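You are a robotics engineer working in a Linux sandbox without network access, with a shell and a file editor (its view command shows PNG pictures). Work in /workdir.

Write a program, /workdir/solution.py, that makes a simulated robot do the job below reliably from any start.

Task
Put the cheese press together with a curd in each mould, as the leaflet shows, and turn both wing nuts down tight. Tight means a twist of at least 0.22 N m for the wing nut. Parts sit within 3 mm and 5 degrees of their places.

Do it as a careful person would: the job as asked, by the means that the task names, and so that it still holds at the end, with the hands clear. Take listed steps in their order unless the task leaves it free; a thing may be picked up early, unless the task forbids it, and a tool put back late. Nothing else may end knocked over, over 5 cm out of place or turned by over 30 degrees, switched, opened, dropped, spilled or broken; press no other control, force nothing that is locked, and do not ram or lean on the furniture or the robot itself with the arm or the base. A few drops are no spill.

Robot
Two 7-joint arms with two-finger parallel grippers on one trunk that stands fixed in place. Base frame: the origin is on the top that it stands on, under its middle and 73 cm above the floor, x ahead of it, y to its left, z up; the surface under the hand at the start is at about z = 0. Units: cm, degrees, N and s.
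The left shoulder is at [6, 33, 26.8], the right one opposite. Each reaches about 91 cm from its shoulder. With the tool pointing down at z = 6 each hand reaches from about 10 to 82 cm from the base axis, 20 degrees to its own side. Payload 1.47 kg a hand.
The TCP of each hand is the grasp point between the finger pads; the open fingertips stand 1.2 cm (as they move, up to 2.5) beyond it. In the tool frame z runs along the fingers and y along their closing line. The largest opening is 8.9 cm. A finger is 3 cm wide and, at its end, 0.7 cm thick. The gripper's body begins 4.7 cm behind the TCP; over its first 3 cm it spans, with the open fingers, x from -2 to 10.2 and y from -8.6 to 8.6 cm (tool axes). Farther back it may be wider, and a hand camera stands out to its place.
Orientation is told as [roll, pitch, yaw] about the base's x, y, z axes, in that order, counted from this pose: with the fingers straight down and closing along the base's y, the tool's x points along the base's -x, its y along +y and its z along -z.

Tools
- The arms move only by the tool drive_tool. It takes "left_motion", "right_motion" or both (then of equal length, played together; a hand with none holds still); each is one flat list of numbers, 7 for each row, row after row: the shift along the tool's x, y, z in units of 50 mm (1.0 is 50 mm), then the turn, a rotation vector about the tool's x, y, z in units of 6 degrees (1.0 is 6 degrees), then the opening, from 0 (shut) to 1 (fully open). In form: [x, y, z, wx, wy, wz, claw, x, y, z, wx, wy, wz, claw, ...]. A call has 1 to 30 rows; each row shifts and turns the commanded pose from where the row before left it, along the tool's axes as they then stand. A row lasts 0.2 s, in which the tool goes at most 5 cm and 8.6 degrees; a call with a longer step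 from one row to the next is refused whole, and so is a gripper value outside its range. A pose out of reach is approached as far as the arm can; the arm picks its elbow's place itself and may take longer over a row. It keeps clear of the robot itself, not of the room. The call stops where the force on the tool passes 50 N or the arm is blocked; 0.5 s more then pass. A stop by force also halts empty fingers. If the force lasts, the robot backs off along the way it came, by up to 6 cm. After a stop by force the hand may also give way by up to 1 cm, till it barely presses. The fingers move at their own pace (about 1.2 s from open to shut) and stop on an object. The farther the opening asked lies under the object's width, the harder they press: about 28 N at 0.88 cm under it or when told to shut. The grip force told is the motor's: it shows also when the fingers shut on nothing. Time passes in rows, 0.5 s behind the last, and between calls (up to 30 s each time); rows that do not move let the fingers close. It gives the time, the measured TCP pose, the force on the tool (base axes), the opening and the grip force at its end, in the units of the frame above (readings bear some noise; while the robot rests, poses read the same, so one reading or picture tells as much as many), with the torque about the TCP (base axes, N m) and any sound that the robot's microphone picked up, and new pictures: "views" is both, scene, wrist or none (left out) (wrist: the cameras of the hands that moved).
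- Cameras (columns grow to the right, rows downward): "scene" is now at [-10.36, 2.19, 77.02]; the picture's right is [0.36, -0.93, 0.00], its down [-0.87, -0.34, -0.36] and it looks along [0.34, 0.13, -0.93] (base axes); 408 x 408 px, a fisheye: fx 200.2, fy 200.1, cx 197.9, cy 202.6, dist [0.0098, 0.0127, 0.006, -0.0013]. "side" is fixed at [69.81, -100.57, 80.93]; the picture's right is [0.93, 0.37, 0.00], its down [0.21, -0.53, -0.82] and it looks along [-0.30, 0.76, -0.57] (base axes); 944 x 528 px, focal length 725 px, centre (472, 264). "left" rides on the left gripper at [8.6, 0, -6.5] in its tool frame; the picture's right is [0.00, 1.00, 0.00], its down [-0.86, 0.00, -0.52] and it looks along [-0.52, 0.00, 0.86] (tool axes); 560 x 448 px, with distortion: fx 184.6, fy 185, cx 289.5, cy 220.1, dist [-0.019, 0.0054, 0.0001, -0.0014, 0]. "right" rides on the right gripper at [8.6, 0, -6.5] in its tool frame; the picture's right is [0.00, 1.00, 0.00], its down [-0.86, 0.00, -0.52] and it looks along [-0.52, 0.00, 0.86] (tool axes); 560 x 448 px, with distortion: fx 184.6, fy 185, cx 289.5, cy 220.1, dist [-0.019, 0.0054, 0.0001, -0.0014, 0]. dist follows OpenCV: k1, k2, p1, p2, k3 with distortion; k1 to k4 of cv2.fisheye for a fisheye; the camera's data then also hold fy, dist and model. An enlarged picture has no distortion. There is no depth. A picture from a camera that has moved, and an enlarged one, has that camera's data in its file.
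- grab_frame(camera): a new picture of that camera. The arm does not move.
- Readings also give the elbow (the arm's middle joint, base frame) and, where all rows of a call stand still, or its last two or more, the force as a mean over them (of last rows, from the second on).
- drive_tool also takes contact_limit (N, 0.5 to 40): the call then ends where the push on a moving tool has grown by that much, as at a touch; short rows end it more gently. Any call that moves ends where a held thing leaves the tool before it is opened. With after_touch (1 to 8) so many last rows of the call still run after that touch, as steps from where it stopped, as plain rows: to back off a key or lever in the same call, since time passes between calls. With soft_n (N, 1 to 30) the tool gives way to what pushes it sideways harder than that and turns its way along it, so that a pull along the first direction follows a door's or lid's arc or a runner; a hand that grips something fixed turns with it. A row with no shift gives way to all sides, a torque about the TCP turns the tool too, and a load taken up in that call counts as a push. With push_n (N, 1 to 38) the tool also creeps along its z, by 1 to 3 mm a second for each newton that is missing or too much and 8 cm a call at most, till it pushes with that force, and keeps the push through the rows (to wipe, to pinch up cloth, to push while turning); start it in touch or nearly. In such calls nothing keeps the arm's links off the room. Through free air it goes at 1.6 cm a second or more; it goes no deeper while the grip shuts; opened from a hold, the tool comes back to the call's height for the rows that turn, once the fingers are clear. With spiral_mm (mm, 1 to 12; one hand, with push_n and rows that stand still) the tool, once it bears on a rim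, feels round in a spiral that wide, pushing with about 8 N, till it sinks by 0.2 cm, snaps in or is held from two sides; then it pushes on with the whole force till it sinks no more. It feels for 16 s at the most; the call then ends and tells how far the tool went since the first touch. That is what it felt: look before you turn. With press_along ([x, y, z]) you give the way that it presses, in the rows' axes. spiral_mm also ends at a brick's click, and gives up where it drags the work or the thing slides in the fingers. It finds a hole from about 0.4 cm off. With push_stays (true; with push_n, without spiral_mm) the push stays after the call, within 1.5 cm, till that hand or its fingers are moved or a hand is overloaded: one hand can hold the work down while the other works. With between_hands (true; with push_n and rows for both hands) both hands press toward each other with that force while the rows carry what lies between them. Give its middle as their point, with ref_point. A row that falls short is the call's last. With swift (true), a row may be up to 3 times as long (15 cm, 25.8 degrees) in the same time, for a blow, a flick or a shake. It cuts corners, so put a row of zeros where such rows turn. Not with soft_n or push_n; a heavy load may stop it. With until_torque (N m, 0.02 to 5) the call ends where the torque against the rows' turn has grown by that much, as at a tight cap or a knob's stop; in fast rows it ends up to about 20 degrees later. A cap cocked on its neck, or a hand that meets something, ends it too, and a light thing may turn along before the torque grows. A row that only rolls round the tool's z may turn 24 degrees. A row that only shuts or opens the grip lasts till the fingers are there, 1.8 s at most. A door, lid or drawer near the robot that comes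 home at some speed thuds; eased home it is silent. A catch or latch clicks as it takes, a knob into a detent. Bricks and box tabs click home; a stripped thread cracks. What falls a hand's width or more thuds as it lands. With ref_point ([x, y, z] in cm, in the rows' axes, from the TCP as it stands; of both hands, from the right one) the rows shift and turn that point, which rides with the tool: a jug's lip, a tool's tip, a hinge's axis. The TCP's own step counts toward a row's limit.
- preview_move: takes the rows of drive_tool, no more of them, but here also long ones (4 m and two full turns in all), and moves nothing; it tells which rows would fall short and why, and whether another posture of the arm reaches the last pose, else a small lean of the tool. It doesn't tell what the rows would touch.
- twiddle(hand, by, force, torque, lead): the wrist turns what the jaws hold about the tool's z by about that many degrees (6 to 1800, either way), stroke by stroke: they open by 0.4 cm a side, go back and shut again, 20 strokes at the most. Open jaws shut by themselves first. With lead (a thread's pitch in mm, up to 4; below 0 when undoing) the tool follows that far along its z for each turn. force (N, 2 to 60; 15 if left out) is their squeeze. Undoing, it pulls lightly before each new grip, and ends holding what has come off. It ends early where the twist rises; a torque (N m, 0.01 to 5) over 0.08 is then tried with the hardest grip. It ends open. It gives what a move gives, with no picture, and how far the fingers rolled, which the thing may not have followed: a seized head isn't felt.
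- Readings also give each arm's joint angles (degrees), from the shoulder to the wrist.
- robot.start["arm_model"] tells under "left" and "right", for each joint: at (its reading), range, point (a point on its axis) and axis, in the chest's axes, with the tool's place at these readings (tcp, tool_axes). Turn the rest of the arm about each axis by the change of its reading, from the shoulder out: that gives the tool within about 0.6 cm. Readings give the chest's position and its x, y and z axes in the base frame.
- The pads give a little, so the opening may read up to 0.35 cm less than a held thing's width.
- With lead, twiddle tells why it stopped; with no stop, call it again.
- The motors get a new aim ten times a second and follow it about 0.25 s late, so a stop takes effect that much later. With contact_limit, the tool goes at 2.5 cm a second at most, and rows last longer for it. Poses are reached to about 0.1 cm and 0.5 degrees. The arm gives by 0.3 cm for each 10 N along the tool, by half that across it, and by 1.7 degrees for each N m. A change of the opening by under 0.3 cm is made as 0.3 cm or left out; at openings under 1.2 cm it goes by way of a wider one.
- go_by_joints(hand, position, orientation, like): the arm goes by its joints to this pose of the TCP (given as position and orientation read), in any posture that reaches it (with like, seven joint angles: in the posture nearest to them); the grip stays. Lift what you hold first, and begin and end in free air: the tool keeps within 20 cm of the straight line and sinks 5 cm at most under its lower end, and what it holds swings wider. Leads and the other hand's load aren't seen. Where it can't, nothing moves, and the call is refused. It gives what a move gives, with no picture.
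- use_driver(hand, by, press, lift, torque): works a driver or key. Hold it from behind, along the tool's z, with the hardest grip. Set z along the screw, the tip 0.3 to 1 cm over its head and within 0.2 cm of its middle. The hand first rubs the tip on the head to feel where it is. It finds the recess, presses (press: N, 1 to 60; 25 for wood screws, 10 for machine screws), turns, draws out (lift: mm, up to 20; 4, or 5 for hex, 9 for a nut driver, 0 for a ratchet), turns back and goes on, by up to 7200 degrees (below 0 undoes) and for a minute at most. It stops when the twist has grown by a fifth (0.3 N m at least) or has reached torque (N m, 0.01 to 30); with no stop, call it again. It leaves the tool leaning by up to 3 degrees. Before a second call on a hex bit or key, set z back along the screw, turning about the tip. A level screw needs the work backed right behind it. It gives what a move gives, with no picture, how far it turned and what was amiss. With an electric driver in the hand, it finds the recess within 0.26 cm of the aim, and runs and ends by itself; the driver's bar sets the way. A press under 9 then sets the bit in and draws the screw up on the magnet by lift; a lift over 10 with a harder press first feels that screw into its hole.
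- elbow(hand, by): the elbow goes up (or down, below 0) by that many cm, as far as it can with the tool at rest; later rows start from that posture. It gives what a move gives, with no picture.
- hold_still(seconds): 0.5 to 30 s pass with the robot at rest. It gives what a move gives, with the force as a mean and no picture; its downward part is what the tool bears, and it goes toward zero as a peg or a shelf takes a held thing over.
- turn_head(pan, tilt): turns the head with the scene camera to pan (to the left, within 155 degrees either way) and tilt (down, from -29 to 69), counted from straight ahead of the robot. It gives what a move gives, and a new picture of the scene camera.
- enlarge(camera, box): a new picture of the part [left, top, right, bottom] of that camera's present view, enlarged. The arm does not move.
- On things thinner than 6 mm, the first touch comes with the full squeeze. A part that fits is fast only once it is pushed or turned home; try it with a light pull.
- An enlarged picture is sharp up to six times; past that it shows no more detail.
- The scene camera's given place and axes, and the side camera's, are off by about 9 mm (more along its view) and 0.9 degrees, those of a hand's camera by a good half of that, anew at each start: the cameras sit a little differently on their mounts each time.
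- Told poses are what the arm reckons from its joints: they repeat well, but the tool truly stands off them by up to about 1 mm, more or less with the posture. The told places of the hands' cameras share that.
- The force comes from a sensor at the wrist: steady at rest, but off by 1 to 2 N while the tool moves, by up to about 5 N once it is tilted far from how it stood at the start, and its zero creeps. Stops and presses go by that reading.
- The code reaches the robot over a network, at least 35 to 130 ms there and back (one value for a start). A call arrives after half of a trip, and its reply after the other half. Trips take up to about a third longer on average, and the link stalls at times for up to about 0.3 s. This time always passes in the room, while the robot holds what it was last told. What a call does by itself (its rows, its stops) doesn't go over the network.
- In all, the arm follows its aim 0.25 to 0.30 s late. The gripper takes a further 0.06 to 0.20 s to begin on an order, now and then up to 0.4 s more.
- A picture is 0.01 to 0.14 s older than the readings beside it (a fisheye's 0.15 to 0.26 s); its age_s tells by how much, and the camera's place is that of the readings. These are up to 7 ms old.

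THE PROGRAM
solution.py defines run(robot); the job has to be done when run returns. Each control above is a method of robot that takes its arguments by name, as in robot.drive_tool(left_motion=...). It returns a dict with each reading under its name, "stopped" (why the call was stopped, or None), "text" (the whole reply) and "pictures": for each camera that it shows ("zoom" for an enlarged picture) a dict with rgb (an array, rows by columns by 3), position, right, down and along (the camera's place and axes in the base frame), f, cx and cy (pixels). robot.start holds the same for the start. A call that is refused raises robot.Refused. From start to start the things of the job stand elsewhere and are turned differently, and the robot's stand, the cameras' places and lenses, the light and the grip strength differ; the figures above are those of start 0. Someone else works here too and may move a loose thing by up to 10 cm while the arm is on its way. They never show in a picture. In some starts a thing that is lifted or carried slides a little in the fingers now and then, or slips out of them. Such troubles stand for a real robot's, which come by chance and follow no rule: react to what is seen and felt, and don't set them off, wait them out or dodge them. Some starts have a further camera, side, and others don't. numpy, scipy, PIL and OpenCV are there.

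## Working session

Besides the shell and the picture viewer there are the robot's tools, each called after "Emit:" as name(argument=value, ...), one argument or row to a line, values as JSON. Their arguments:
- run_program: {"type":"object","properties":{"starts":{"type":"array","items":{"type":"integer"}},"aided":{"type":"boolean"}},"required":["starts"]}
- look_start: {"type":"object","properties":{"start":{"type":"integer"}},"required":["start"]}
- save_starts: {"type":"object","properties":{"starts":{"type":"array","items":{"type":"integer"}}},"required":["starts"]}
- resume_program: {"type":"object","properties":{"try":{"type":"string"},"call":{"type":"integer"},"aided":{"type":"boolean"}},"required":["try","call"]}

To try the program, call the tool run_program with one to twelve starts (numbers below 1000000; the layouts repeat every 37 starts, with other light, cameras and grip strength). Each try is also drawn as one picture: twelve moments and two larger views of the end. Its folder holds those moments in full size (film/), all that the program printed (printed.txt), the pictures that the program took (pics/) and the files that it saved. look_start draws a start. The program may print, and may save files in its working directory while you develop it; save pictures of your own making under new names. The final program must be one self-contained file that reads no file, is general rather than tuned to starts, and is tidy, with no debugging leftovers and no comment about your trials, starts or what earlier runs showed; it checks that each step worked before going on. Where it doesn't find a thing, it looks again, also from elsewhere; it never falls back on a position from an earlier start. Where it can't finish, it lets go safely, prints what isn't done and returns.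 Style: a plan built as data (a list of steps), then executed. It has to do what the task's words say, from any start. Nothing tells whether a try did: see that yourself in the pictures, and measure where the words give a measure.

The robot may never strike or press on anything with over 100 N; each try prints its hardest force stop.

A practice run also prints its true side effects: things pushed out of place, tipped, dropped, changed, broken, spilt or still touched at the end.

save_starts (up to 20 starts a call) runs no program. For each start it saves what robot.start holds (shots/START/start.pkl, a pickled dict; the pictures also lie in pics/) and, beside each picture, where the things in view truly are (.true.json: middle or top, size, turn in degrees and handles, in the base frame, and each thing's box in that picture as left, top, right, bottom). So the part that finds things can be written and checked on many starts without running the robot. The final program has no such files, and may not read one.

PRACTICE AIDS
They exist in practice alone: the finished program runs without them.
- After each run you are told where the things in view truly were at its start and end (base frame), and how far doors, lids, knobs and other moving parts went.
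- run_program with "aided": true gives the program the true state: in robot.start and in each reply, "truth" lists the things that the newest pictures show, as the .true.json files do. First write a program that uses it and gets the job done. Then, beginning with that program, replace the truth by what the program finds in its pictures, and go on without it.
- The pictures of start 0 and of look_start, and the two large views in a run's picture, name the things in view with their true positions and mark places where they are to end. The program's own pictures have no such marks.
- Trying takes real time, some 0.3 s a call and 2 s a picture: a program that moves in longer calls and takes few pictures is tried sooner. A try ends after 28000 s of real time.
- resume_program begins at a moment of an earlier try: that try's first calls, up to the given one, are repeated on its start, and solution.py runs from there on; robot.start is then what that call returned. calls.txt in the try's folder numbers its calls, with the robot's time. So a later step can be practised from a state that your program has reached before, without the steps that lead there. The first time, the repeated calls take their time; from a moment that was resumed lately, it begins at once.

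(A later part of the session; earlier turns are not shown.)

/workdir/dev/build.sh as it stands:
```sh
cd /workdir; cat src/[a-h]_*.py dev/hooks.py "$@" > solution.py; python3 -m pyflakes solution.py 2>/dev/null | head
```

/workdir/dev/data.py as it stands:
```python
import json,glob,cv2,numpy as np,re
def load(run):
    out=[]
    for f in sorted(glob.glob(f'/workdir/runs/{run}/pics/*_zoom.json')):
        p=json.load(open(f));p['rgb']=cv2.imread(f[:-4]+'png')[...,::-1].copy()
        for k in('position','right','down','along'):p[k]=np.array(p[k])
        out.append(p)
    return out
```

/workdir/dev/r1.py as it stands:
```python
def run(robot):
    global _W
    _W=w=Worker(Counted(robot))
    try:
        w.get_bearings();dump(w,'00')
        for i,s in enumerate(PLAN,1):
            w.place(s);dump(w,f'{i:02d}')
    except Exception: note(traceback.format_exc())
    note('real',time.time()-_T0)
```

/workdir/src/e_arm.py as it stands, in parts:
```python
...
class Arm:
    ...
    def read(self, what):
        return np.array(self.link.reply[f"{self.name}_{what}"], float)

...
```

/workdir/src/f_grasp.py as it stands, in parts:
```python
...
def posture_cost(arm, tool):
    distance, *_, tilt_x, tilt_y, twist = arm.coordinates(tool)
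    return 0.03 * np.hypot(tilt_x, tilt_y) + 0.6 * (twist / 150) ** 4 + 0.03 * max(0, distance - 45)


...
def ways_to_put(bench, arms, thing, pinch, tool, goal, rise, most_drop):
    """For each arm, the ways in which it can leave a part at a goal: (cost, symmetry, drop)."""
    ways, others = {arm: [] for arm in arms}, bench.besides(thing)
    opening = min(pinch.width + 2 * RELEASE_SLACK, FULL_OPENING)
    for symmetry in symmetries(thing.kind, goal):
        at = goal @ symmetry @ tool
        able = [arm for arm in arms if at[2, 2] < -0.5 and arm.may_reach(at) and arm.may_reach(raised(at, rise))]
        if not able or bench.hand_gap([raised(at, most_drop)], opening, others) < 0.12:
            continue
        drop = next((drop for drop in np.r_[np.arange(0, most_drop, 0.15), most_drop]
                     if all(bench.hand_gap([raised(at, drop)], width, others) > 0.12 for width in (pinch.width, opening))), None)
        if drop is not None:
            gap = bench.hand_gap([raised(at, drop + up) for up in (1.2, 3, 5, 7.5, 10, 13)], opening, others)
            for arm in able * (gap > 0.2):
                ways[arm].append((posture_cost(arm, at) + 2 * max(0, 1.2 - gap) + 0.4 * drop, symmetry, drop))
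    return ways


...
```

```bash
cd /workdir; python3 - <<'E'
p='src/f_grasp.py';s=open(p).read()
s=s.replace("""            for arm in able * (gap > 0.2):
                ways[arm].append((posture_cost(arm, at) + 2 * max(0, 1.2 - gap) + 0.4 * drop, symmetry, drop))
""","""            for arm in able if gap > 0.2 else ():
                ways[arm].append((posture_cost(arm, at) + 2 * max(0, 1.2 - gap) + 0.4 * drop, symmetry, drop))
""")
open(p,'w').write(s)
E
bash dev/build.sh dev/r1.py; time python3 dev/plan_test.py 0 7 15 27 31
```

```text
0 the pan left 0.7 [25.  3.  4.  0. -0. 87.] [ 45. -40.   6.   0.  -0. 130.] 2.1 0.0 0.0
0 the mould holder left 3.0 [33.  8.  4.  0. -0. -8.] [ 39. -41.   6.   0.  -0.  41.] 3.3 0.0 0.1
0 mould 1 left 0.0 [ 43. -77.   6.   0.  -0.  19.] [ 41. -45.   9.   0.  -0. -15.] 7.6 0.0 1.1
0 mould 2 right 0.0 [21. 28.  7.  0. -0. 31.] [42. 46.  9.  0. -0. 14.] 7.6 0.0 0.4
0 mould 3 right 2.8 [ 15.  -9.   7.  14.   6. 123.] [53. 56.  9. 13.  7. 64.] 7.6 0.0 0.1
0 curd 1 right 1.6 [28. 13.  6.  0. -0. 17.] [ 47.  51.   9.   0.  -0. -21.] 6.5 3.75 3.9
0 curd 2 right 1.5 [27. -4.  6.  0. -0. 49.] [42. 46.  9.  0. -0. -1.] 6.5 3.75 2.0
0 curd 3 right 1.8 [30. 30.  6.  0. -0.  2.] [ 53.  56.   9.   0.  -0. -11.] 6.5 3.75 1.1
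0 plunger 1 right 0.1 [36. 10.  8.  0. -0. 20.] [ 47.  51.  15.   0.  -0. -21.] 3.4000000000000004 0.0 0.7
0 plunger 2 right 0.0 [36. 21.  8.  0. -0.  6.] [ 42.  46.  15.   0.  -0. -16.] 3.4000000000000004 0.0 0.5
0 plunger 3 right 0.3 [48. -1.  8.  0. -0. 18.] [ 53.  56.  15.   0.  -0. -41.] 3.4000000000000004 0.0 0.2
0 spacer 1 left 2.3 [ 43. -10.  10.   0.  -0. -20.] [ 52. -56.  12.   0.  -0.  26.] 3.8 3.0 1.5
0 spacer 2 left 2.1 [44.  1. 10.  0. -0.  0.] [ 33. -27.  12.   0.  -0.  27.] 3.8 3.0 0.7
0 the guide bar left 0.3 [ 34. -59.   4.   0.  -0. -31.] [ 41. -45.  14.   0.  -0. -45.] 5.8 0.0 0.0
0 the press bar right 0.3 [52. 35.  4.  0. -0. 47.] [47. 51. 18.  0. -0. 39.] 5.0 0.0 0.0
0 washer 1 left 0.4 [ 42.   6.   4.   0.  -0. -66.] [ 52. -56.  19.   0.  -0.  -4.] 4.6 0.45 0.5
0 washer 2 left 0.2 [ 43.  13.   4.   0.  -0. -13.] [ 33. -27.  19.   0.  -0.  27.] 4.6 0.45 0.3
7 the pan left 0.3 [ 24. -51.   4.   0.  -0. -39.] [ 55. -63.   6.   0.  -0. -27.] 2.1 0.0 0.0
7 the mould holder left 1.8 [ 38. -29.   3.   0.  -0.  29.] [ 57. -59.   5.   0.  -0.  59.] 8.9 0.0 0.0
7 mould 1 right 0.0 [ 29. -59.   7.   0.  -0.  46.] [ 34.  30.   9.   0.  -0. -45.] 7.6 0.0 1.0
7 mould 2 right 2.5 [ 17. -15.   7. -14.   4. -92.] [ 31.  20.   9. -13.  -7. -80.] 7.6 0.0 0.3
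7 mould 3 right 2.4 [ 16. -57.   6.   9. -12.  93.] [38. 39.  9. 13. -8. 21.] 7.6 0.0 0.1
7 curd 1 right 1.5 [ 30. -26.   6.   0.  -0.  26.] [ 34.  30.   9.   0.  -0. -30.] 6.5 3.75 3.8
7 curd 2 right 1.5 [32. -9.  6.  0. -0. 55.] [31. 19.  9.  0. -0. 26.] 6.5 3.75 2.1
7 curd 3 right 1.6 [ 38. -43.   6.   0.  -0.  80.] [38. 39.  9.  0. -0.  6.] 6.5 3.75 0.9
7 plunger 1 right 0.0 [ 42. -32.   8.   0.  -0.  32.] [ 34.  30.  15.   0.  -0. -30.] 3.4000000000000004 0.0 0.7
7 plunger 2 right 0.0 [ 38. -21.   8.   0.  -0.  27.] [ 31.  19.  15.   0.  -0. -19.] 3.4000000000000004 0.0 0.4
7 plunger 3 right 0.1 [ 46. -19.   8.   0.  -0.  37.] [ 38.  39.  15.   0.  -0. -24.] 3.4000000000000004 0.0 0.2
7 spacer 1 right 2.4 [55. 44. 10.  0. -0. 13.] [30.  5. 12.  0. -0. 55.] 3.8 3.0 1.6
7 spacer 2 left 2.1 [ 47. -30.  10.   0.  -0. -11.] [ 46. -50.  12.   0.  -0.   5.] 3.8 3.0 0.8
7 the guide bar right 0.3 [24. 44.  4.  0. -0. 46.] [34. 30. 14.  0. -0. 60.] 5.8 0.0 0.0
7 the press bar right 0.0 [45. 22.  4.  0. -0. 68.] [34. 30. 18.  0. -0. 60.] 5.0 0.0 0.0
7 washer 1 right 0.8 [66. 50.  4.  0. -0. 10.] [30.  5. 19.  0. -0. 55.] 4.6 0.45 0.7
7 washer 2 left 0.2 [ 43. -13.   4.   0.  -0. -17.] [ 46. -50.  19.   0.  -0.  20.] 4.6 0.45 0.3
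15 the pan left 0.7 [21. 18.  4.  0. -0. 72.] [ 38. -39.   6.   0.  -0. 129.] 2.1 0.0 0.0
15 the mould holder left 3.0 [ 29.  20.   4.   0.  -0. -20.] [ 32. -40.   6.   0.  -0.  40.] 3.3 0.0 0.0
15 mould 1 left 0.1 [ 47. -77.   7.   0.  -0.  21.] [ 34. -44.   9.   0.  -0. -16.] 7.6 0.0 1.1
15 mould 2 left 0.6 [ 62. -76.   7.   0.  -0. -35.] [ 39. -51.   9.   0.  -0. -69.] 7.6 0.0 0.5
15 mould 3 right 3.8 [ 11.  70.   6. -14.   5.   1.] [  54.   63.    9.   14.    4. -138.] 7.6 0.0 0.2
15 curd 1 right 1.6 [30. 42.  6.  0. -0.  3.] [ 49.  60.   9.   0.  -0. -15.] 6.5 3.75 4.2
15 curd 2 right 1.5 [42. 18.  6.  0. -0. 42.] [43. 55.  9.  0. -0.  5.] 6.5 3.75 2.2
15 curd 3 right 1.8 [25. 23.  6.  0. -0. 26.] [ 55.  63.   9.   0.  -0. -18.] 6.5 3.75 1.1
15 plunger 1 right 0.1 [36. 33.  8.  0. -0. 12.] [ 49.  60.  15.   0.  -0. -15.] 3.4000000000000004 0.0 0.8
15 plunger 2 right 0.0 [33. 21.  8.  0. -0. 24.] [ 43.  55.  15.   0.  -0. -10.] 3.4000000000000004 0.0 0.6
15 plunger 3 right 0.3 [31.  6.  8.  0. -0. 39.] [ 55.  63.  15.   0.  -0. -18.] 3.4000000000000004 0.0 0.2
15 spacer 1 left 2.1 [ 36.   6.  10.   0.  -0. -36.] [ 45. -57.  12.   0.  -0.  27.] 3.8 3.0 1.5
15 spacer 2 left 2.1 [38. -6. 10.  0. -0. -7.] [ 26. -22.  12.   0.  -0.   7.] 3.8 3.0 0.8
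15 the guide bar left 0.0 [ 25. -74.   4.   0.  -0.  -1.] [ 34. -44.  14.   0.  -0. -46.] 5.8 0.0 0.0
15 the press bar left 0.0 [ 44. -33.   4.   0.  -0. -57.] [ 34. -44.  18.   0.  -0. -46.] 5.0 0.0 0.0
15 washer 1 left 0.2 [ 38.  14.   4.   0.  -0. -74.] [ 45. -57.  19.   0.  -0.  -3.] 4.6 0.45 0.6
15 washer 2 left 0.2 [ 40.  22.   4.   0.  -0. -22.] [ 26. -22.  19.   0.  -0.  22.] 4.6 0.45 0.3
27 the pan right 0.3 [45. 56.  4.  0. -0. 34.] [35. 12.  6.  0. -0. 78.] 2.1 0.0 0.0
27 the mould holder right 1.5 [ 50.  49.   3.   0.  -0. -49.] [ 30.  13.   5.   0.  -0. -13.] 8.9 0.0 0.0
27 mould 1 right 0.0 [ 37. -60.   7.   0.  -0.  30.] [ 30.  13.   9.   0.  -0. -43.] 7.6 0.0 0.8
27 mould 2 right 0.0 [ 27. -73.   6.   0.  -0.   9.] [ 30.   1.   9.   0.  -0. -61.] 7.6 0.0 0.3
27 mould 3 right 2.6 [ 14. -50.   6.  14.  -4. 123.] [32. 25.  9. 13. -8. 35.] 7.6 0.0 0.1
27 curd 1 right 1.5 [ 42. -50.   6.   0.  -0.  35.] [ 30.  13.   9.   0.  -0. -28.] 6.5 3.75 3.6
27 curd 2 right 1.5 [ 31. -29.   6.   0.  -0. -16.] [ 30.   1.   9.   0.  -0. -46.] 6.5 3.75 2.1
27 curd 3 right 1.5 [ 34. -42.   6.   0.  -0.  -7.] [ 33.  25.   9.   0.  -0. -70.] 6.5 3.75 1.0
27 plunger 1 right 0.0 [ 39. -23.   8.   0.  -0.  23.] [ 30.  13.  15.   0.  -0. -13.] 3.4000000000000004 0.0 0.7
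27 plunger 2 right 0.0 [ 43. -34.   8.   0.  -0.  19.] [ 30.   1.  15.   0.  -0. -16.] 3.4000000000000004 0.0 0.5
27 plunger 3 right 0.4 [ 58. -40.   8.   0.  -0.  39.] [ 33.  25.  15.   0.  -0. -25.] 3.4000000000000004 0.0 0.2
27 spacer 1 right 2.2 [51. 31. 10.  0. -0.  5.] [ 30. -14.  12.   0.  -0.  44.] 3.8 3.0 1.6
27 spacer 2 right 2.4 [55. 37. 10.  0. -0.  1.] [36. 36. 12.  0. -0.  9.] 3.8 3.0 0.9
27 the guide bar right 1.4 [19. 18.  4.  0. -0. 69.] [30. 13. 14.  0. -0. 77.] 5.8 0.0 0.0
27 the press bar right 0.1 [42. 10.  4.  0. -0. 80.] [30. 13. 18.  0. -0. 77.] 5.0 0.0 0.0
27 washer 1 right 0.6 [58. 44.  4.  0. -0. 16.] [ 30. -14.  19.   0.  -0.  74.] 4.6 0.45 0.6
27 washer 2 left 0.5 [ 47. -25.   4.   0.  -0. -20.] [ 54. -57.  19.   0.  -0.  12.] 4.6 0.45 0.3
31 the pan left 0.3 [ 24. -51.   4.   0.  -0. -39.] [ 55. -63.   6.   0.  -0. -27.] 2.1 0.0 0.0
31 the mould holder right 2.5 [ 58.  55.   3.   0.  -0. 125.] [ 34.  30.   5.   0.  -0. -30.] 8.9 0.0 0.1
31 mould 1 right 0.0 [ 28. -55.   7.   0.  -0.  43.] [ 34.  30.   9.   0.  -0. -45.] 7.6 0.0 1.0
31 mould 2 right 2.6 [ 16. -56.   6.  -9.  12. -87.] [ 31.  20.   9. -13.  -7. -80.] 7.6 0.0 0.3
31 mould 3 right 2.5 [ 16. -15.   7.  15.  -0. 104.] [38. 39.  9. 13. -8. 21.] 7.6 0.0 0.2
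31 curd 1 right 1.5 [ 28. -10.   6.   0.  -0.  40.] [34. 30.  9.  0. -0.  0.] 6.5 3.75 3.9
31 curd 2 right 1.5 [ 35. -39.   6.   0.  -0.  -6.] [ 31.  19.   9.   0.  -0. -64.] 6.5 3.75 2.0
31 curd 3 right 1.5 [ 32. -24.   6.   0.  -0.  65.] [38. 39.  9.  0. -0.  6.] 6.5 3.75 0.9
31 plunger 1 right 0.0 [36. -8.  8.  0. -0. 23.] [ 34.  30.  15.   0.  -0. -15.] 3.4000000000000004 0.0 0.6
31 plunger 2 right 0.0 [ 39. -18.   8.   0.  -0.  11.] [ 31.  19.  15.   0.  -0. -19.] 3.4000000000000004 0.0 0.4
31 plunger 3 right 0.1 [ 50. -16.   8.   0.  -0.  34.] [ 38.  39.  15.   0.  -0. -24.] 3.4000000000000004 0.0 0.2
31 spacer 1 right 2.4 [57. 43. 10.  0. -0.  2.] [30.  5. 12.  0. -0. 40.] 3.8 3.0 1.6
31 spacer 2 left 2.1 [ 47. -28.  10.   0.  -0. -17.] [ 46. -50.  12.   0.  -0.   5.] 3.8 3.0 0.9
31 the guide bar right 0.0 [22. 68.  3.  0. -0. 30.] [34. 30. 14.  0. -0. 60.] 5.8 0.0 0.0
31 the press bar right 0.0 [45. 22.  4.  0. -0. 68.] [34. 30. 18.  0. -0. 60.] 5.0 0.0 0.0
31 washer 1 right 0.8 [66. 50.  4.  0. -0. 10.] [30.  5. 19.  0. -0. 55.] 4.6 0.45 0.8
31 washer 2 left 0.2 [ 43. -13.   4.   0.  -0. -17.] [ 46. -50.  19.   0.  -0.  20.] 4.6 0.45 0.3
real	1m7.480s
user	1m8.651s
sys	0m0.103s
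```

View /workdir/start0/pics/000_side.png

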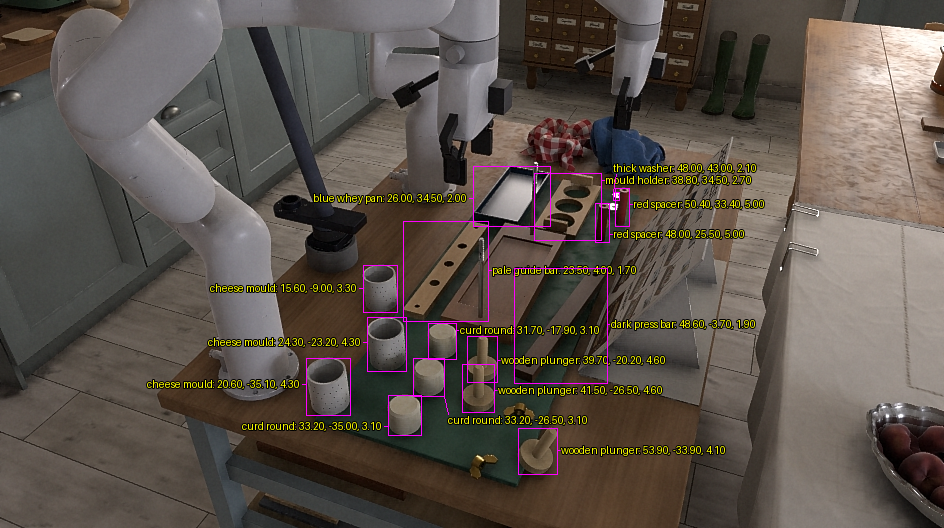

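Emit:
run_program(
  starts=[0,27,8],
)

```text
start 0: the program ran to its end; ended at 157 s after 104 calls; force stops 0; side effects: wj holder is still touched; picture: runs/010_start0/film.png
truly, at the start (base frame, cm): blue whey pan middle [26.0, 34.5, 2.0], turned -90.0 degrees; mould holder middle [38.8, 34.5, 2.7], turned -90.0 degrees; cheese mould middle [15.6, -9.0, 3.3], turned 92.0 degrees; curd round middle [31.7, -17.9, 3.1], turned 167.0 degrees; wooden plunger middle [39.7, -20.2, 4.6], turned -93.0 degrees; cheese mould middle [24.3, -23.2, 4.3], turned -91.0 degrees; curd round middle [33.2, -26.5, 3.1], turned -90.0 degrees; wooden plunger middle [41.5, -26.5, 4.6], turned -90.0 degrees; cheese mould middle [20.6, -35.1, 4.3], turned -96.0 degrees; curd round middle [33.2, -35.0, 3.1], turned -90.0 degrees; wooden plunger middle [53.9, -33.9, 4.1], turned 77.0 degrees; pale guide bar middle [23.5, 4.0, 1.7], turned -90.0 degrees; dark press bar middle [48.6, -3.7, 1.9], turned 82.0 degrees; red spacer middle [50.4, 33.4, 5.0], turned -134.0 degrees; thick washer middle [48.0, 43.0, 2.1], turned -90.0 degrees; red spacer middle [48.0, 25.5, 5.0], turned -90.0 degrees
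truly, at the end (base frame, cm): blue whey pan middle [35.4, 3.9, 4.1], turned -90.0 degrees; mould holder middle [35.3, 3.7, 7.7], turned -91.0 degrees; cheese mould middle [15.6, -9.0, 3.3], turned 92.0 degrees; curd round middle [31.7, -17.9, 3.1], turned 167.0 degrees; wooden plunger middle [39.7, -20.2, 4.6], turned -93.0 degrees; cheese mould middle [24.3, -23.2, 4.3], turned -91.0 degrees; curd round middle [33.2, -26.5, 3.1], turned -90.0 degrees; wooden plunger middle [41.5, -26.5, 4.6], turned -90.0 degrees; cheese mould middle [20.6, -35.1, 4.3], turned -96.0 degrees; curd round middle [33.2, -35.0, 3.1], turned -90.0 degrees; wooden plunger middle [54.0, -33.9, 4.1], turned 77.0 degrees; pale guide bar middle [23.5, 4.0, 1.7], turned -90.0 degrees; dark press bar middle [48.6, -3.7, 1.9], turned 82.0 degrees; red spacer middle [50.4, 33.4, 5.0], turned -134.0 degrees; thick washer middle [48.0, 43.0, 2.1], turned -90.0 degrees; red spacer middle [48.0, 25.5, 5.0], turned -90.0 degrees

start 27: the program ran to its end; ended at 116 s after 77 calls; force stops 0; side effects: wj whey is still touched; picture: runs/010_start27/film.png
truly, at the start (base frame, cm): blue whey pan middle [26.0, 4.5, 2.0], turned -90.0 degrees; mould holder middle [38.8, 4.5, 2.7], turned -90.0 degrees; cheese mould middle [15.0, -43.6, 3.3], turned 118.0 degrees; curd round middle [33.2, -48.0, 3.1], turned -90.0 degrees; wooden plunger middle [41.5, -48.0, 4.6], turned -90.0 degrees; cheese mould middle [13.8, -58.5, 3.3], turned -124.0 degrees; curd round middle [31.4, -55.7, 3.1], turned -49.0 degrees; wooden plunger middle [41.5, -56.5, 4.6], turned -90.0 degrees; cheese mould middle [24.5, -65.0, 4.3], turned -90.0 degrees; curd round middle [33.2, -65.0,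 3.1], turned -90.0 degrees; wooden plunger middle [50.7, -70.6, 4.2], turned 149.0 degrees; pale guide bar middle [24.0, -27.3, 1.7], turned -93.0 degrees; dark press bar middle [47.5, -26.0, 1.9], turned -90.0 degrees; red spacer middle [50.0, -0.3, 5.0], turned -67.0 degrees; thick washer middle [48.0, 13.0, 2.1], turned -90.0 degrees; red spacer middle [49.5, -6.8, 5.0], turned 171.0 degrees
truly, at the end (base frame, cm): blue whey pan middle [35.6, -26.2, 6.7], turned -90.0 degrees; mould holder middle [38.8, 4.5, 2.7], turned -90.0 degrees; cheese mould middle [15.0, -43.6, 3.3], turned 118.0 degrees; curd round middle [33.2, -48.0, 3.1], turned -90.0 degrees; wooden plunger middle [41.5, -48.0, 4.6], turned -90.0 degrees; cheese mould middle [13.8, -58.5, 3.3], turned -124.0 degrees; curd round middle [31.4, -55.7, 3.1], turned -49.0 degrees; wooden plunger middle [41.5, -56.5, 4.6], turned -90.0 degrees; cheese mould middle [24.5, -65.0, 4.3], turned -90.0 degrees; curd round middle [33.2, -65.0, 3.1], turned -90.0 degrees; wooden plunger middle [50.7, -70.6, 4.2], turned 149.0 degrees; pale guide bar middle [24.0, -27.3, 1.7], turned -93.0 degrees; dark press bar middle [47.5, -26.0, 1.9], turned -90.0 degrees; red spacer middle [50.0, -0.3, 5.0], turned -67.0 degrees; thick washer middle [48.0, 13.0, 2.1], turned -90.0 degrees; red spacer middle [49.5, -6.8, 5.0], turned 171.0 degrees

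start 8: the program ran to its end; ended at 192 s after 108 calls; force stops 0; side effects: none; picture: runs/010_start8/film.png
truly, at the start (base frame, cm): blue whey pan middle [26.0, 34.5, 2.0], turned -90.0 degrees; mould holder middle [38.8, 34.5, 2.7], turned -90.0 degrees; cheese mould middle [15.7, -6.6, 3.3], turned 76.0 degrees; curd round middle [33.2, -18.0, 3.1], turned -90.0 degrees; wooden plunger middle [41.5, -18.0, 4.6], turned -90.0 degrees; cheese mould middle [20.8, -27.1, 4.3], turned -98.0 degrees; curd round middle [32.7, -25.1, 3.1], turned -135.0 degrees; wooden plunger middle [41.5, -26.5, 4.6], turned -90.0 degrees; cheese mould middle [18.1, -35.0, 3.9], turned -88.0 degrees; curd round middle [27.9, -36.5, 3.1], turned 113.0 degrees; wooden plunger middle [44.6, -40.6, 4.2], turned -10.0 degrees; pale guide bar middle [23.5, 4.0, 1.7], turned -90.0 degrees; dark press bar middle [47.5, 4.0, 1.9], turned -90.0 degrees; red spacer middle [47.7, 51.8, 0.9], turned 14.0 degrees; thick washer middle [48.0, 43.0, 2.1], turned -90.0 degrees; red spacer middle [48.0, 25.5, 5.0], turned -90.0 degrees
truly, at the end (base frame, cm): blue whey pan middle [35.4, 3.8, 4.1], turned -90.0 degrees; mould holder middle [35.2, 3.7, 5.2], turned -90.0 degrees; cheese mould middle [15.7, -6.6, 3.3], turned 76.0 degrees; curd round middle [33.2, -18.0, 3.1], turned -90.0 degrees; wooden plunger middle [41.5, -18.0, 4.6], turned -90.0 degrees; cheese mould middle [20.8, -27.1, 4.3], turned -98.0 degrees; curd round middle [32.7, -25.1, 3.1], turned -135.0 degrees; wooden plunger middle [41.5, -26.5, 4.6], turned -90.0 degrees; cheese mould middle [18.0, -35.0, 3.8], turned -87.0 degrees; curd round middle [27.9, -36.5, 3.1], turned 113.0 degrees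; wooden plunger middle [44.6, -40.7, 4.2], turned -12.0 degrees; pale guide bar middle [23.5, 4.0, 1.7], turned -90.0 degrees; dark press bar middle [47.5, 4.0, 1.9], turned -90.0 degrees; red spacer middle [47.7, 51.8, 0.9], turned 14.0 degrees; thick washer middle [48.0, 43.0, 2.1], turned -90.0 degrees; red spacer middle [48.0, 25.5, 5.0], turned -90.0 degrees
```

```bash
cd /workdir; for s in 0 27 8; do echo "--- $s"; grep -v "  detect" runs/010_start$s/out.txt | cut -c1-260; done
```

```text
--- 0
  80.5 #64 things [('base', [35.4, 4.1, 10.2], 0)]
  80.5 #64 level left [35.43  4.07  1.07] [-0.23  0.12  0.55]
  80.5 #64 level right [35.57  4.04  1.07] [-0.14  0.16  0.18]
  80.5 #64 things [('pan', [26.0, 34.6, 2.0], 0), ('mould holder', [38.7, 34.5, 2.7], 0), ('guide bar', [23.5, 4.0, 1.7], 0), ('press bar', [48.7, -3.7, 1.9], 0), ('mould', [24.3, -23.2, 4.2], 0), ('mould', [20.6, -35.1, 4.3], 0), ('mould', [15.6, -8.9, 3.3], 
  80.5 #64 ===== 00
 112.0 #69 grasp left pan 0.71 [24.86  3.61  4.25 -0.   -0.   86.36] [ 44.91 -40.11   6.25  -0.    -0.   130.19] [ 0.   -4.85  3.25] 2.10 0.00
 114.5 #72 refit pan [ 0.03 -0.01 -0.11 -0.   -0.    0.02] 0.87 0.85 243
 121.4 #75 gripped False 0.29 25.4 [ 0.2 -0.3  0.1] [0.07 0.05 0.08]
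 123.8 #78 hold 0 0 [ 0.04 -0.   -0.06  0.97 -0.97  0.09] 0.62 0.60 138
 123.8 #78 hold 0.60 0 [-0.02 -0.05 -0.4  -0.6   0.4   0.05] 0.84 0.82 139
 128.5 #81 hold 0 0 [-0.    0.04  0.07  0.82 -0.31 -0.17] 0.85 0.83 135
 128.5 #81 refit base [-0.   -0.01 -0.   -0.    0.   -0.03] 0.95 0.71 31
 129.9 #83 hold 0 0 [-0.07  0.01  0.05  0.33 -0.07 -0.06] 0.83 0.81 133
 129.9 #83 refit base [-0.   -0.    0.    0.    0.   -0.02] 0.85 0.55 36
 133.2 #85 lower False -0.08 [0.7 0.6 2. ] [ 0.08 -0.04  0.01]
 136.8 #89 refit pan [ 0.11 -0.1  -0.02 -0.42  0.08 -0.11] 0.96 0.94 244
 136.8 #89 ===== 01
 136.8 #90 grasp left mould holder 2.99 [33.08  8.51  3.75 -0.    0.   -8.54] [ 39.04 -41.17   6.05   0.    -0.    41.09] [0.   3.35 2.75] 3.30 0.00
 141.2 #93 refit mould holder [ 0.02  0.02  0.03 -0.    0.   -0.01] 0.84 0.77 376
 148.3 #96 gripped False 1.08 16.6 [ 0.3 -0.4  0.2] [0.01 0.04 0.04]
 150.7 #99 hold 0 0 [-0.03 -0.02  0.01 -0.01  0.08 -0.09] 0.63 0.54 288
 150.7 #99 hold 0.60 0 [-0.   -0.05 -0.05  0.11  0.43 -0.03] 0.64 0.54 287
 150.7 #99 hold 0 10 [-0.05 -0.02  0.05 -0.22 -0.01 -0.2 ] 0.64 0.55 288
 150.7 #99 hold 0 -10 [ 0.01  0.02 -0.07  0.86 -0.08  0.31] 0.62 0.54 287
 150.7 #99 hold 1.20 0 [-0.01 -0.05 -1.11  0.02  0.36 -0.01] 0.34 0.22 308
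 150.7 #99 hold 0.60 20 [  0.74  -0.03  -0.34  -0.1  -21.1   -0.22] 0.27 0.17 286
 150.7 #99 hold 0.60 -20 [-0.71 -0.08 -0.55 -0.25 21.59 -0.08] 0.41 0.34 302
 155.4 #102 hold 0 0 [ 0.05  0.05 -0.08  0.85 -0.68  0.42] 0.68 0.48 288
 155.4 #102 hold 0.60 0 [ 0.26 -0.06 -0.44  0.76 -5.86  0.36] 0.44 0.27 291
 155.4 #102 hold 0 10 [ 0.03  0.06 -0.04  0.74 -0.97  0.38] 0.66 0.47 289
 155.4 #102 hold 0 -10 [ 0.05  0.04 -0.09  0.84 -0.4   0.42] 0.69 0.49 288
 155.4 #102 hold 1.20 0 [ 0.01  0.   -1.12  0.09  0.02  0.05] 0.36 0.19 310
 155.4 #102 hold 0.60 20 [  0.92  -0.13  -0.45  -0.13 -20.4   -0.05] 0.32 0.16 291
 155.4 #102 hold 0.60 -20 [-0.61 -0.08 -0.65 -0.73 19.84 -0.07] 0.43 0.31 305
 155.4 #102 refit pan [ 0.01  0.04 -0.   -0.    0.    0.03] 0.78 0.75 159
 156.7 #104 hold 0 0 [ 0.01  0.   -0.01  0.04 -0.23  0.06] 0.68 0.37 289
 156.7 #104 hold 0.60 0 [ 0.33 -0.12 -0.57  0.67 -6.64  0.38] 0.43 0.19 291
 156.7 #104 hold 0 10 [ 0.04 -0.06 -0.07 -0.29 -3.93 -0.05] 0.51 0.26 287
 156.7 #104 hold 0 -10 [ 0.01 -0.01 -0.01 -0.01  0.01  0.03] 0.68 0.37 289
 156.7 #104 hold 1.20 0 [-0.05 -0.07 -1.05 -0.87  0.69 -0.36] 0.40 0.16 310
 156.7 #104 hold 0.60 20 [  0.86   0.11  -0.4    0.21 -21.11   0.46] 0.28 0.10 286
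 156.7 #104 hold 0.60 -20 [-0.56 -0.03 -0.82 -0.16 18.45 -0.26] 0.46 0.25 306
 156.7 #104 Traceback (most recent call last):
  File "solution.py", line 1449, in run
    w.place(s);dump(w,f'{i:02d}')
    ~~~~~~~^^^
  File "solution.py", line 1376, in place
    self.insert(step)
    ~~~~~~~~~~~^^^^^^
  File "solution.py", line 1329, in insert
    end = raised(self.line_up(step), grasp.drop)
                 ~~~~~~~~~~~~^^^^^^
  File "solution.py", line 1313, in line_up
    self.check_hold(view)
    ~~~~~~~~~~~~~~~^^^^^^
  File "solution.py", line 1268, in check_hold
    raise Trouble(f"the {kind.name} is not as it should be between the fingers")
<run_path>.Trouble: the mould holder is not as it should be between the fingers

 156.7 #104 real 156.44
--- 27
  80.2 #64 things [('base', [35.5, -25.9, 10.2], 0)]
  80.2 #64 level left [ 35.4  -26.     1.32] [-0.42  0.18 -0.91]
  80.2 #64 level right [ 35.54 -25.93   1.08] [-0.5   0.36  0.17]
  80.2 #64 things [('pan', [25.9, 4.5, 2.0], 0), ('mould holder', [38.7, 4.5, 2.7], 0), ('guide bar', [24.1, -27.2, 1.7], 0), ('press bar', [47.5, -26.0, 1.9], 0), ('mould', [24.6, -64.9, 4.2], 0), ('mould', [15.1, -43.6, 3.2], 0), ('mould', [13.9, -58.4, 3.2]
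  80.2 #64 ===== 00
  80.2 #65 grasp right pan 0.35 [44.94 56.52  4.25 -0.    0.   33.51] [35.03 11.6   6.25 -0.   -0.   78.53] [ 0.   -4.85  3.25] 2.10 0.00
 102.4 #68 refit pan [-0.12  0.08 -0.14  0.    0.   -0.05] 0.88 0.87 238
 109.1 #71 gripped False 0.27 25.5 [ 0.5 -0.3 -0.2] [0.06 0.05 0.02]
 111.5 #74 hold 0 0 [-0.08  0.02 -0.07  0.07  0.01  0.37] 0.87 0.85 140
 116.3 #77 hold 0 0 [ 0.09  0.03  0.04  0.59 -0.32 -0.14] 0.86 0.84 141
 116.3 #77 refit base [-0.   -0.06  0.   -0.   -0.   -0.02] 0.97 0.32 27
 116.3 #77 Traceback (most recent call last):
  File "solution.py", line 1449, in run
    w.place(s);dump(w,f'{i:02d}')
    ~~~~~~~^^^
  File "solution.py", line 1376, in place
    self.insert(step)
    ~~~~~~~~~~~^^^^^^
  File "solution.py", line 1329, in insert
    end = raised(self.line_up(step), grasp.drop)
                 ~~~~~~~~~~~~^^^^^^
  File "solution.py", line 1317, in line_up
    raise Trouble(f"the place for {step.name} is not as it should be")
<run_path>.Trouble: the place for the pan is not as it should be

 116.3 #77 real 117.04
--- 8
  86.5 #64 things [('base', [35.4, 3.9, 10.2], 0)]
  86.5 #64 level left [35.36  3.97  1.04] [ 0.17 -0.47  0.86]
  86.5 #64 level right [35.39  4.1   1.3 ] [ 0.25  0.77 -0.46]
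  86.5 #64 things [('pan', [25.9, 34.5, 2.0], 0), ('mould holder', [38.7, 34.5, 2.7], 0), ('guide bar', [23.3, 3.9, 1.7], 0), ('press bar', [47.4, 4.0, 1.9], 0), ('mould', [20.7, -26.9, 4.2], 0), ('mould', [15.6, -6.5, 3.3], 0), ('mould', [18.1, -34.8, 3.9], 1
  86.5 #64 ===== 00
 119.4 #69 grasp left pan 0.71 [24.78  3.44  4.25 -0.    0.   86.52] [ 44.85 -40.25   6.25   0.     0.   130.23] [ 0.   -4.85  3.25] 2.10 0.00
 122.1 #72 refit pan [ 0.28 -0.07 -0.01 -0.    0.    0.01] 0.87 0.86 311
 129.3 #75 gripped False 0.29 25.3 [ 0.1 -0.4  0.8] [0.21 0.08 0.12]
 131.8 #78 hold 0 0 [-0.13 -0.02  0.04  0.67  0.39 -0.08] 0.85 0.83 154
 136.9 #81 hold 0 0 [ 0.25  0.01  0.04  0.39 -0.05 -0.02] 0.86 0.84 155
 136.9 #81 refit base [-0.    0.06  0.    0.    0.    0.09] 0.96 0.66 55
 138.5 #83   stop stopped in row 8 (left hand): the force on the tool changed by as much as was asked; the commanded pose now lies on the row's line, as far along as the tool got
 140.7 #83 lower True 0.02 [ 0.1 -0.1 -0.2] [-0.08 -0.02 -0.01]
 144.7 #87 refit pan [ 0.12  0.06 -0.02 -0.67 -0.08  0.09] 0.92 0.90 244
 144.7 #87 ===== 01
 144.7 #88 grasp left mould holder 1.40 [32.69  2.56  2.72 -0.    0.   -2.57] [ 41.44 -44.6    5.02   0.    -0.    44.77] [0.   0.   1.72] 8.90 0.00
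 149.6 #91 refit mould holder [ 0.03  0.1   0.07 -0.    0.   -0.04] 0.88 0.76 376
 157.1 #94 gripped False 7.79 21.5 [-1.2 -1.1  1.4] [0.4  0.06 0.11]
 159.6 #97 hold 0 0 [-0.15 -0.05 -0.05 -0.01 -0.32 -0.13] 0.67 0.56 287
 159.6 #97 hold 0.60 0 [-0.07  0.   -0.17  0.65  0.12  0.26] 0.67 0.56 292
 159.6 #97 hold 0 10 [ 0.3  -0.06  0.03 -0.51 -7.18 -0.52] 0.34 0.28 281
 159.6 #97 hold 0 -10 [-0.21 -0.    0.25  0.5  11.75  0.11] 0.37 0.32 287
 159.6 #97 hold 1.20 0 [-0.01 -0.04 -1.34 -0.36  1.37 -0.29] 0.28 0.21 314
 159.6 #97 hold 0.60 20 [  0.11  -0.05  -0.38   1.32 -20.88   1.  ] 0.29 0.18 276
 159.6 #97 hold 0.60 -20 [-0.32  0.   -0.44 -0.02 22.74 -0.06] 0.40 0.35 309
 164.5 #100 hold 0 0 [ 0.03 -0.01 -0.03  0.21  0.19  0.16] 0.68 0.59 288
 164.5 #100 hold 0.60 0 [ 0.17 -0.01 -0.34  0.75 -2.43  0.43] 0.48 0.42 289
 164.5 #100 hold 0 10 [ 0.06  0.02 -0.03  0.94 -6.15  3.32] 0.29 0.25 281
 164.5 #100 hold 0 -10 [ 0.04 -0.01 -0.03  0.45  6.76  0.26] 0.32 0.29 289
 164.5 #100 hold 1.20 0 [ 0.14 -0.01 -1.3  -0.64  1.16 -0.32] 0.30 0.22 315
 164.5 #100 hold 0.60 20 [  0.3   -0.01  -0.47  -0.44 -22.95  -0.47] 0.32 0.18 278
 164.5 #100 hold 0.60 -20 [-0.92  0.09 -0.35  0.78 19.53  1.99] 0.22 0.16 313
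 164.5 #100 refit pan [ 0.1   0.1   0.03 -0.    0.    0.01] 0.83 0.79 169
 166.1 #102   stop stopped in row 12 (left hand): the force on the tool changed by as much as was asked; the commanded pose now lies on the row's line, as far along as the tool go
 169.2 #102 lower True 0.34 [0.  0.  0.2] [-0.1  -0.05  0.02]
 186.5 #103 spiral [-0.4  -0.22 -0.28] pening: 8.87
right_finger_force: 0.0
right_joint angles: [-54.0, -29.6, -0.6, 119.5, -0.3, 89.9, 35.4]
right_elbow: [0.1, -25.01, 54.9]
left joints allow a turn about the tool's z of: [210.0, -180.0]
the left tool went since the first touch: [-0.34, -0.29, -0.26]
chest position: [-0.02, -0.0, 26.81]
chest axes: [[1.0, 0.0, 0.0001], [0.0, 1.0, 0.0], [-0.0001, 0.0, 1.0]]
head pan, tilt: [-1.1, 65.6] None
 186.5 #104   stop stopped in row 2 (left hand): the force on the tool changed by as much as was asked; the commanded pose now lies on the row's line, as far along as the tool got
 187.6 #104 lower True 0.09 [ 2.4 -0.4  1.4] [ 0.09 -0.01  0.3 ]
 191.6 #108 refit mould holder [-0.15  0.49  0.14  0.83 -0.46 -0.72] 0.78 0.69 284
 191.6 #108 Traceback (most recent call last):
  File "solution.py", line 1449, in run
    w.place(s);dump(w,f'{i:02d}')
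    ~~~~~~~^^^
  File "solution.py", line 1386, in place
    raise Trouble(f"{step.name} does not sit in its place")
<run_path>.Trouble: the mould holder does not sit in its place

 191.6 #108 real 242.10
```

```bash
cd /workdir; ls runs/010_start8/pics | tail -12; cat dev/mont.py dev/off.py; python3 - <<'E'
import cv2,glob,numpy as np
f=sorted(glob.glob('runs/010_start8/pics/*zoom*.png'))[-8:]+sorted(glob.glob('runs/010_start0/pics/*zoom*.png'))[-4:]
im=[cv2.resize(cv2.imread(x),(480,384)) for x in f]
print(cv2.imread(f[0]).shape)
cv2.imwrite('/tmp/m.png',np.vstack([np.hstack(im[i:i+4]) for i in (0,4,8)]))
E
```

```text
099_zoom.json
099_zoom.png
106_zoom.json
106_zoom.png
110_zoom.json
110_zoom.png
117_zoom.json
117_zoom.png
121_zoom.json
121_zoom.png
130_zoom.json
130_zoom.png
import cv2,numpy as np,sys
def mont(files,cols,scale=1.0,labels=None):
    ims=[cv2.imread(f) if isinstance(f,str) else f for f in files]
    ims=[cv2.resize(i,None,fx=scale,fy=scale,interpolation=cv2.INTER_AREA if scale<1 else cv2.INTER_CUBIC) for i in ims]
    h=max(i.shape[0] for i in ims);w=max(i.shape[1] for i in ims)
    rows=(len(ims)+cols-1)//cols
    M=np.zeros((rows*h,cols*w,3),np.uint8)
    for k,i in enumerate(ims):
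        r,c=divmod(k,cols);M[r*h:r*h+i.shape[0],c*w:c*w+i.shape[1]]=i
        if labels: cv2.putText(M,str(labels[k]),(c*w+5,r*h+20),0,0.6,(0,255,255),2)
    return M
import sys,time,pickle,os;sys.path.insert(0,'/workdir/dev')
from data import *;from mont import mont;from truth import truth
for f in sorted(glob.glob('/workdir/src/[a-d]_*.py')): exec(compile(open(f).read(),f,'exec'))
np.set_printoptions(precision=2,suppress=True,linewidth=170)
KIND={'pan':PAN,'holder':HOLDER,'mould':MOULD,'round':CURD,'plunger':PLUNGER,'spacer':SPACER,'washer':WASHER}
def kind_of(n): return GUIDE_BAR if 'guide' in n else PRESS_BAR if 'press' in n else KIND[n.split()[-1]]
def mk(p,side=1,c=np.eye(4),op=8.9):
    v=View(p,c,side);v.tool=v.told@inverse(CAMERA);v.hand=[(hand_model(op)[0],v.tool,.12)];return v
def survey(run,show=False):
    P=load(run);log=json.load(open(f'/workdir/runs/{run}/log.json'));V=[]
    for h in('left','right'):
        vs=[mk(p,1 if h=='left' else -1) for p,l in zip(P,log) if l==[h,'s']];t=time.time();c=calibrate(vs)
        if show: print(run,h,c[:3,3],turn_vector(c[:3,:3]),round(time.time()-t,1))
        for v in vs: v.correct(c);v.arm=h
        V+=vs
    return V
def overlay(view,items,scale=1):
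    im=cv2.resize(view.rgb[...,::-1].copy(),None,fx=scale,fy=scale,interpolation=cv2.INTER_CUBIC)
    for sh,fr in items:
        P=carry(fr,sh.outline(carry(inverse(fr),view.eye)));ok=view.open_to(P,[(sh,fr,-.03)])
        for u in view.project(P[ok])[0]: cv2.circle(im,tuple(np.round(((u+.5)*scale-.5)*16).astype(int)),12,(255,0,255),-1,cv2.LINE_AA,4)
    return im
(445, 560, 3)
```

View /tmp/m.png

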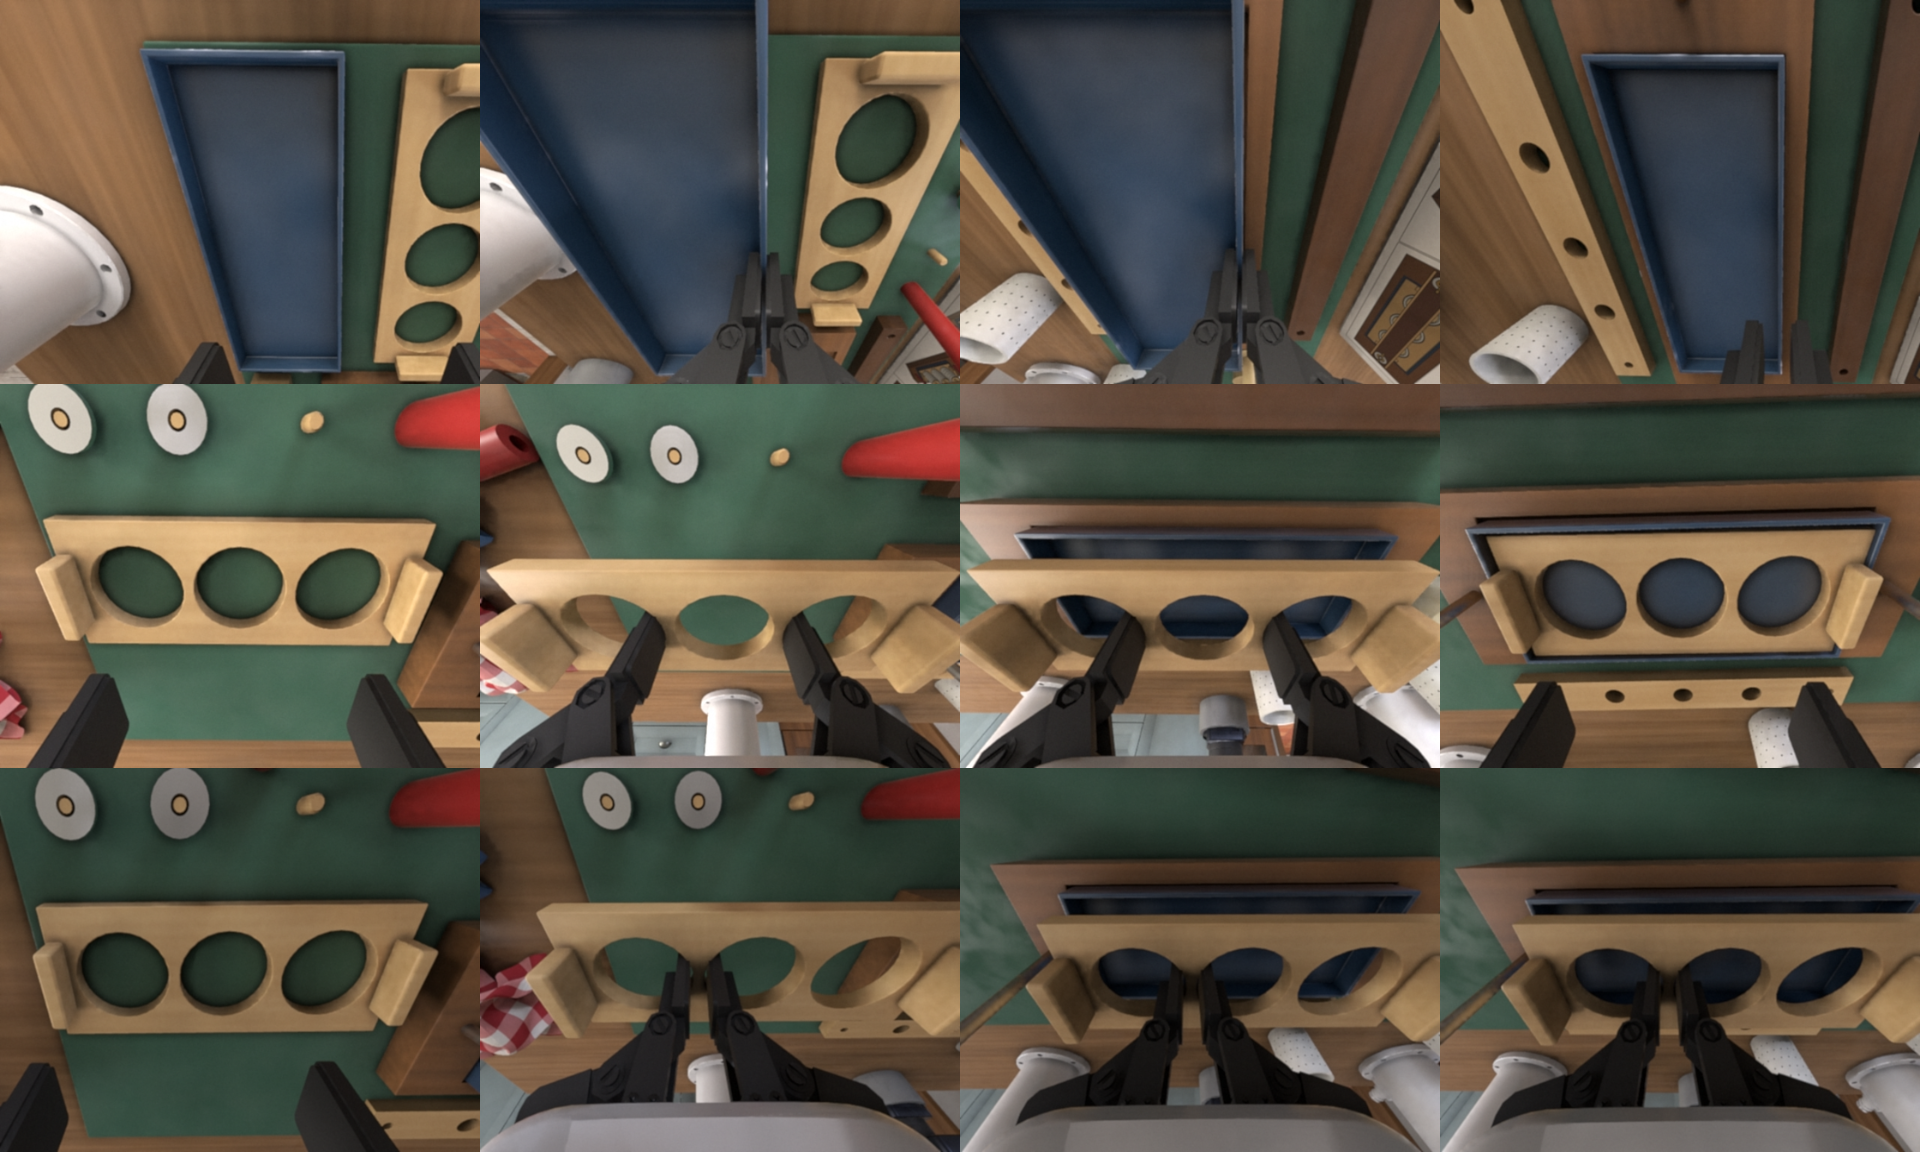

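```bash
cd /workdir; cat dev/truth.py; python3 -c "
import json;d=json.load(open('shots/0/pics/000_side.true.json'));print(json.dumps(d)[:900])"; head -30 runs/010_start8/calls.txt | cut -c1-150; tail -5 runs/010_start8/calls.txt | cut -c1-200
```

```text
import json,glob
def truth(s):
    T={}
    for f in glob.glob(f'/workdir/shots/{s}/pics/*.true.json'):
        for t in json.load(open(f))['things']:
            T[(t['name'],tuple(t['centre']))]=t
    return [T[k] for k in sorted(T)]
{"time_s": 0.0, "things": [{"name": "blue whey pan", "centre": [26.0, 34.5, 2.0], "size": [23.5, 10.0, 2.0], "yaw": -90.0, "tilt": 0, "foot_top_z": [1.0, 3.0], "box": [473, 166, 550, 226]}, {"name": "mould holder", "centre": [38.8, 34.5, 2.7], "size": [22.5, 9.0, 3.4], "yaw": -90.0, "tilt": 0, "foot_top_z": [1.0, 4.4], "box": [534, 173, 601, 240]}, {"name": "cheese mould", "centre": [15.6, -9.0, 3.3], "size": [5.8, 5.8, 6.5], "yaw": 92.0, "tilt": 0, "foot_top_z": [0.0, 6.5], "box": [363, 265, 397, 312]}, {"name": "curd round", "centre": [31.7, -17.9, 3.1], "size": [4.7, 4.7, 4.2], "yaw": 167.0, "tilt": 0, "foot_top_z": [1.0, 5.2], "box": [428, 323, 456, 359]}, {"name": "wooden plunger", "centre": [39.7, -20.2, 4.6], "size": [4.9, 4.9, 7.2], "yaw": -93.0, "tilt": 0, "foot_top_z": [1.0, 8.2], "box": [467, 336, 497, 382]}, {"name": "cheese mould", "centre": [24.3, -23.2, 4.3], "size": [5.8,
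1 1.3 s drive_tool
2 5.7 s go_by_joints
3 9.1 s go_by_joints
4 9.2 s preview_move
5 13.1 s drive_tool
6 13.2 s enlarge
7 13.4 s preview_move
8 18.7 s drive_tool
9 18.8 s enlarge
10 18.9 s preview_move
11 21.7 s drive_tool
12 21.8 s enlarge
13 21.9 s preview_move
14 24.6 s drive_tool
15 24.7 s enlarge
16 24.9 s preview_move
17 27.5 s drive_tool
18 27.7 s enlarge
19 27.8 s preview_move
20 30.5 s drive_tool
21 30.6 s enlarge
22 30.7 s preview_move
23 33.2 s drive_tool
24 33.3 s enlarge
25 33.4 s preview_move
26 36.5 s drive_tool
27 36.6 s enlarge
28 36.8 s preview_move
29 40.2 s drive_tool
30 40.3 s enlarge
104 187.6 s drive_tool
105 188.9 s drive_tool
106 190.4 s drive_tool
107 191.6 s drive_tool
108 191.8 s enlarge
```

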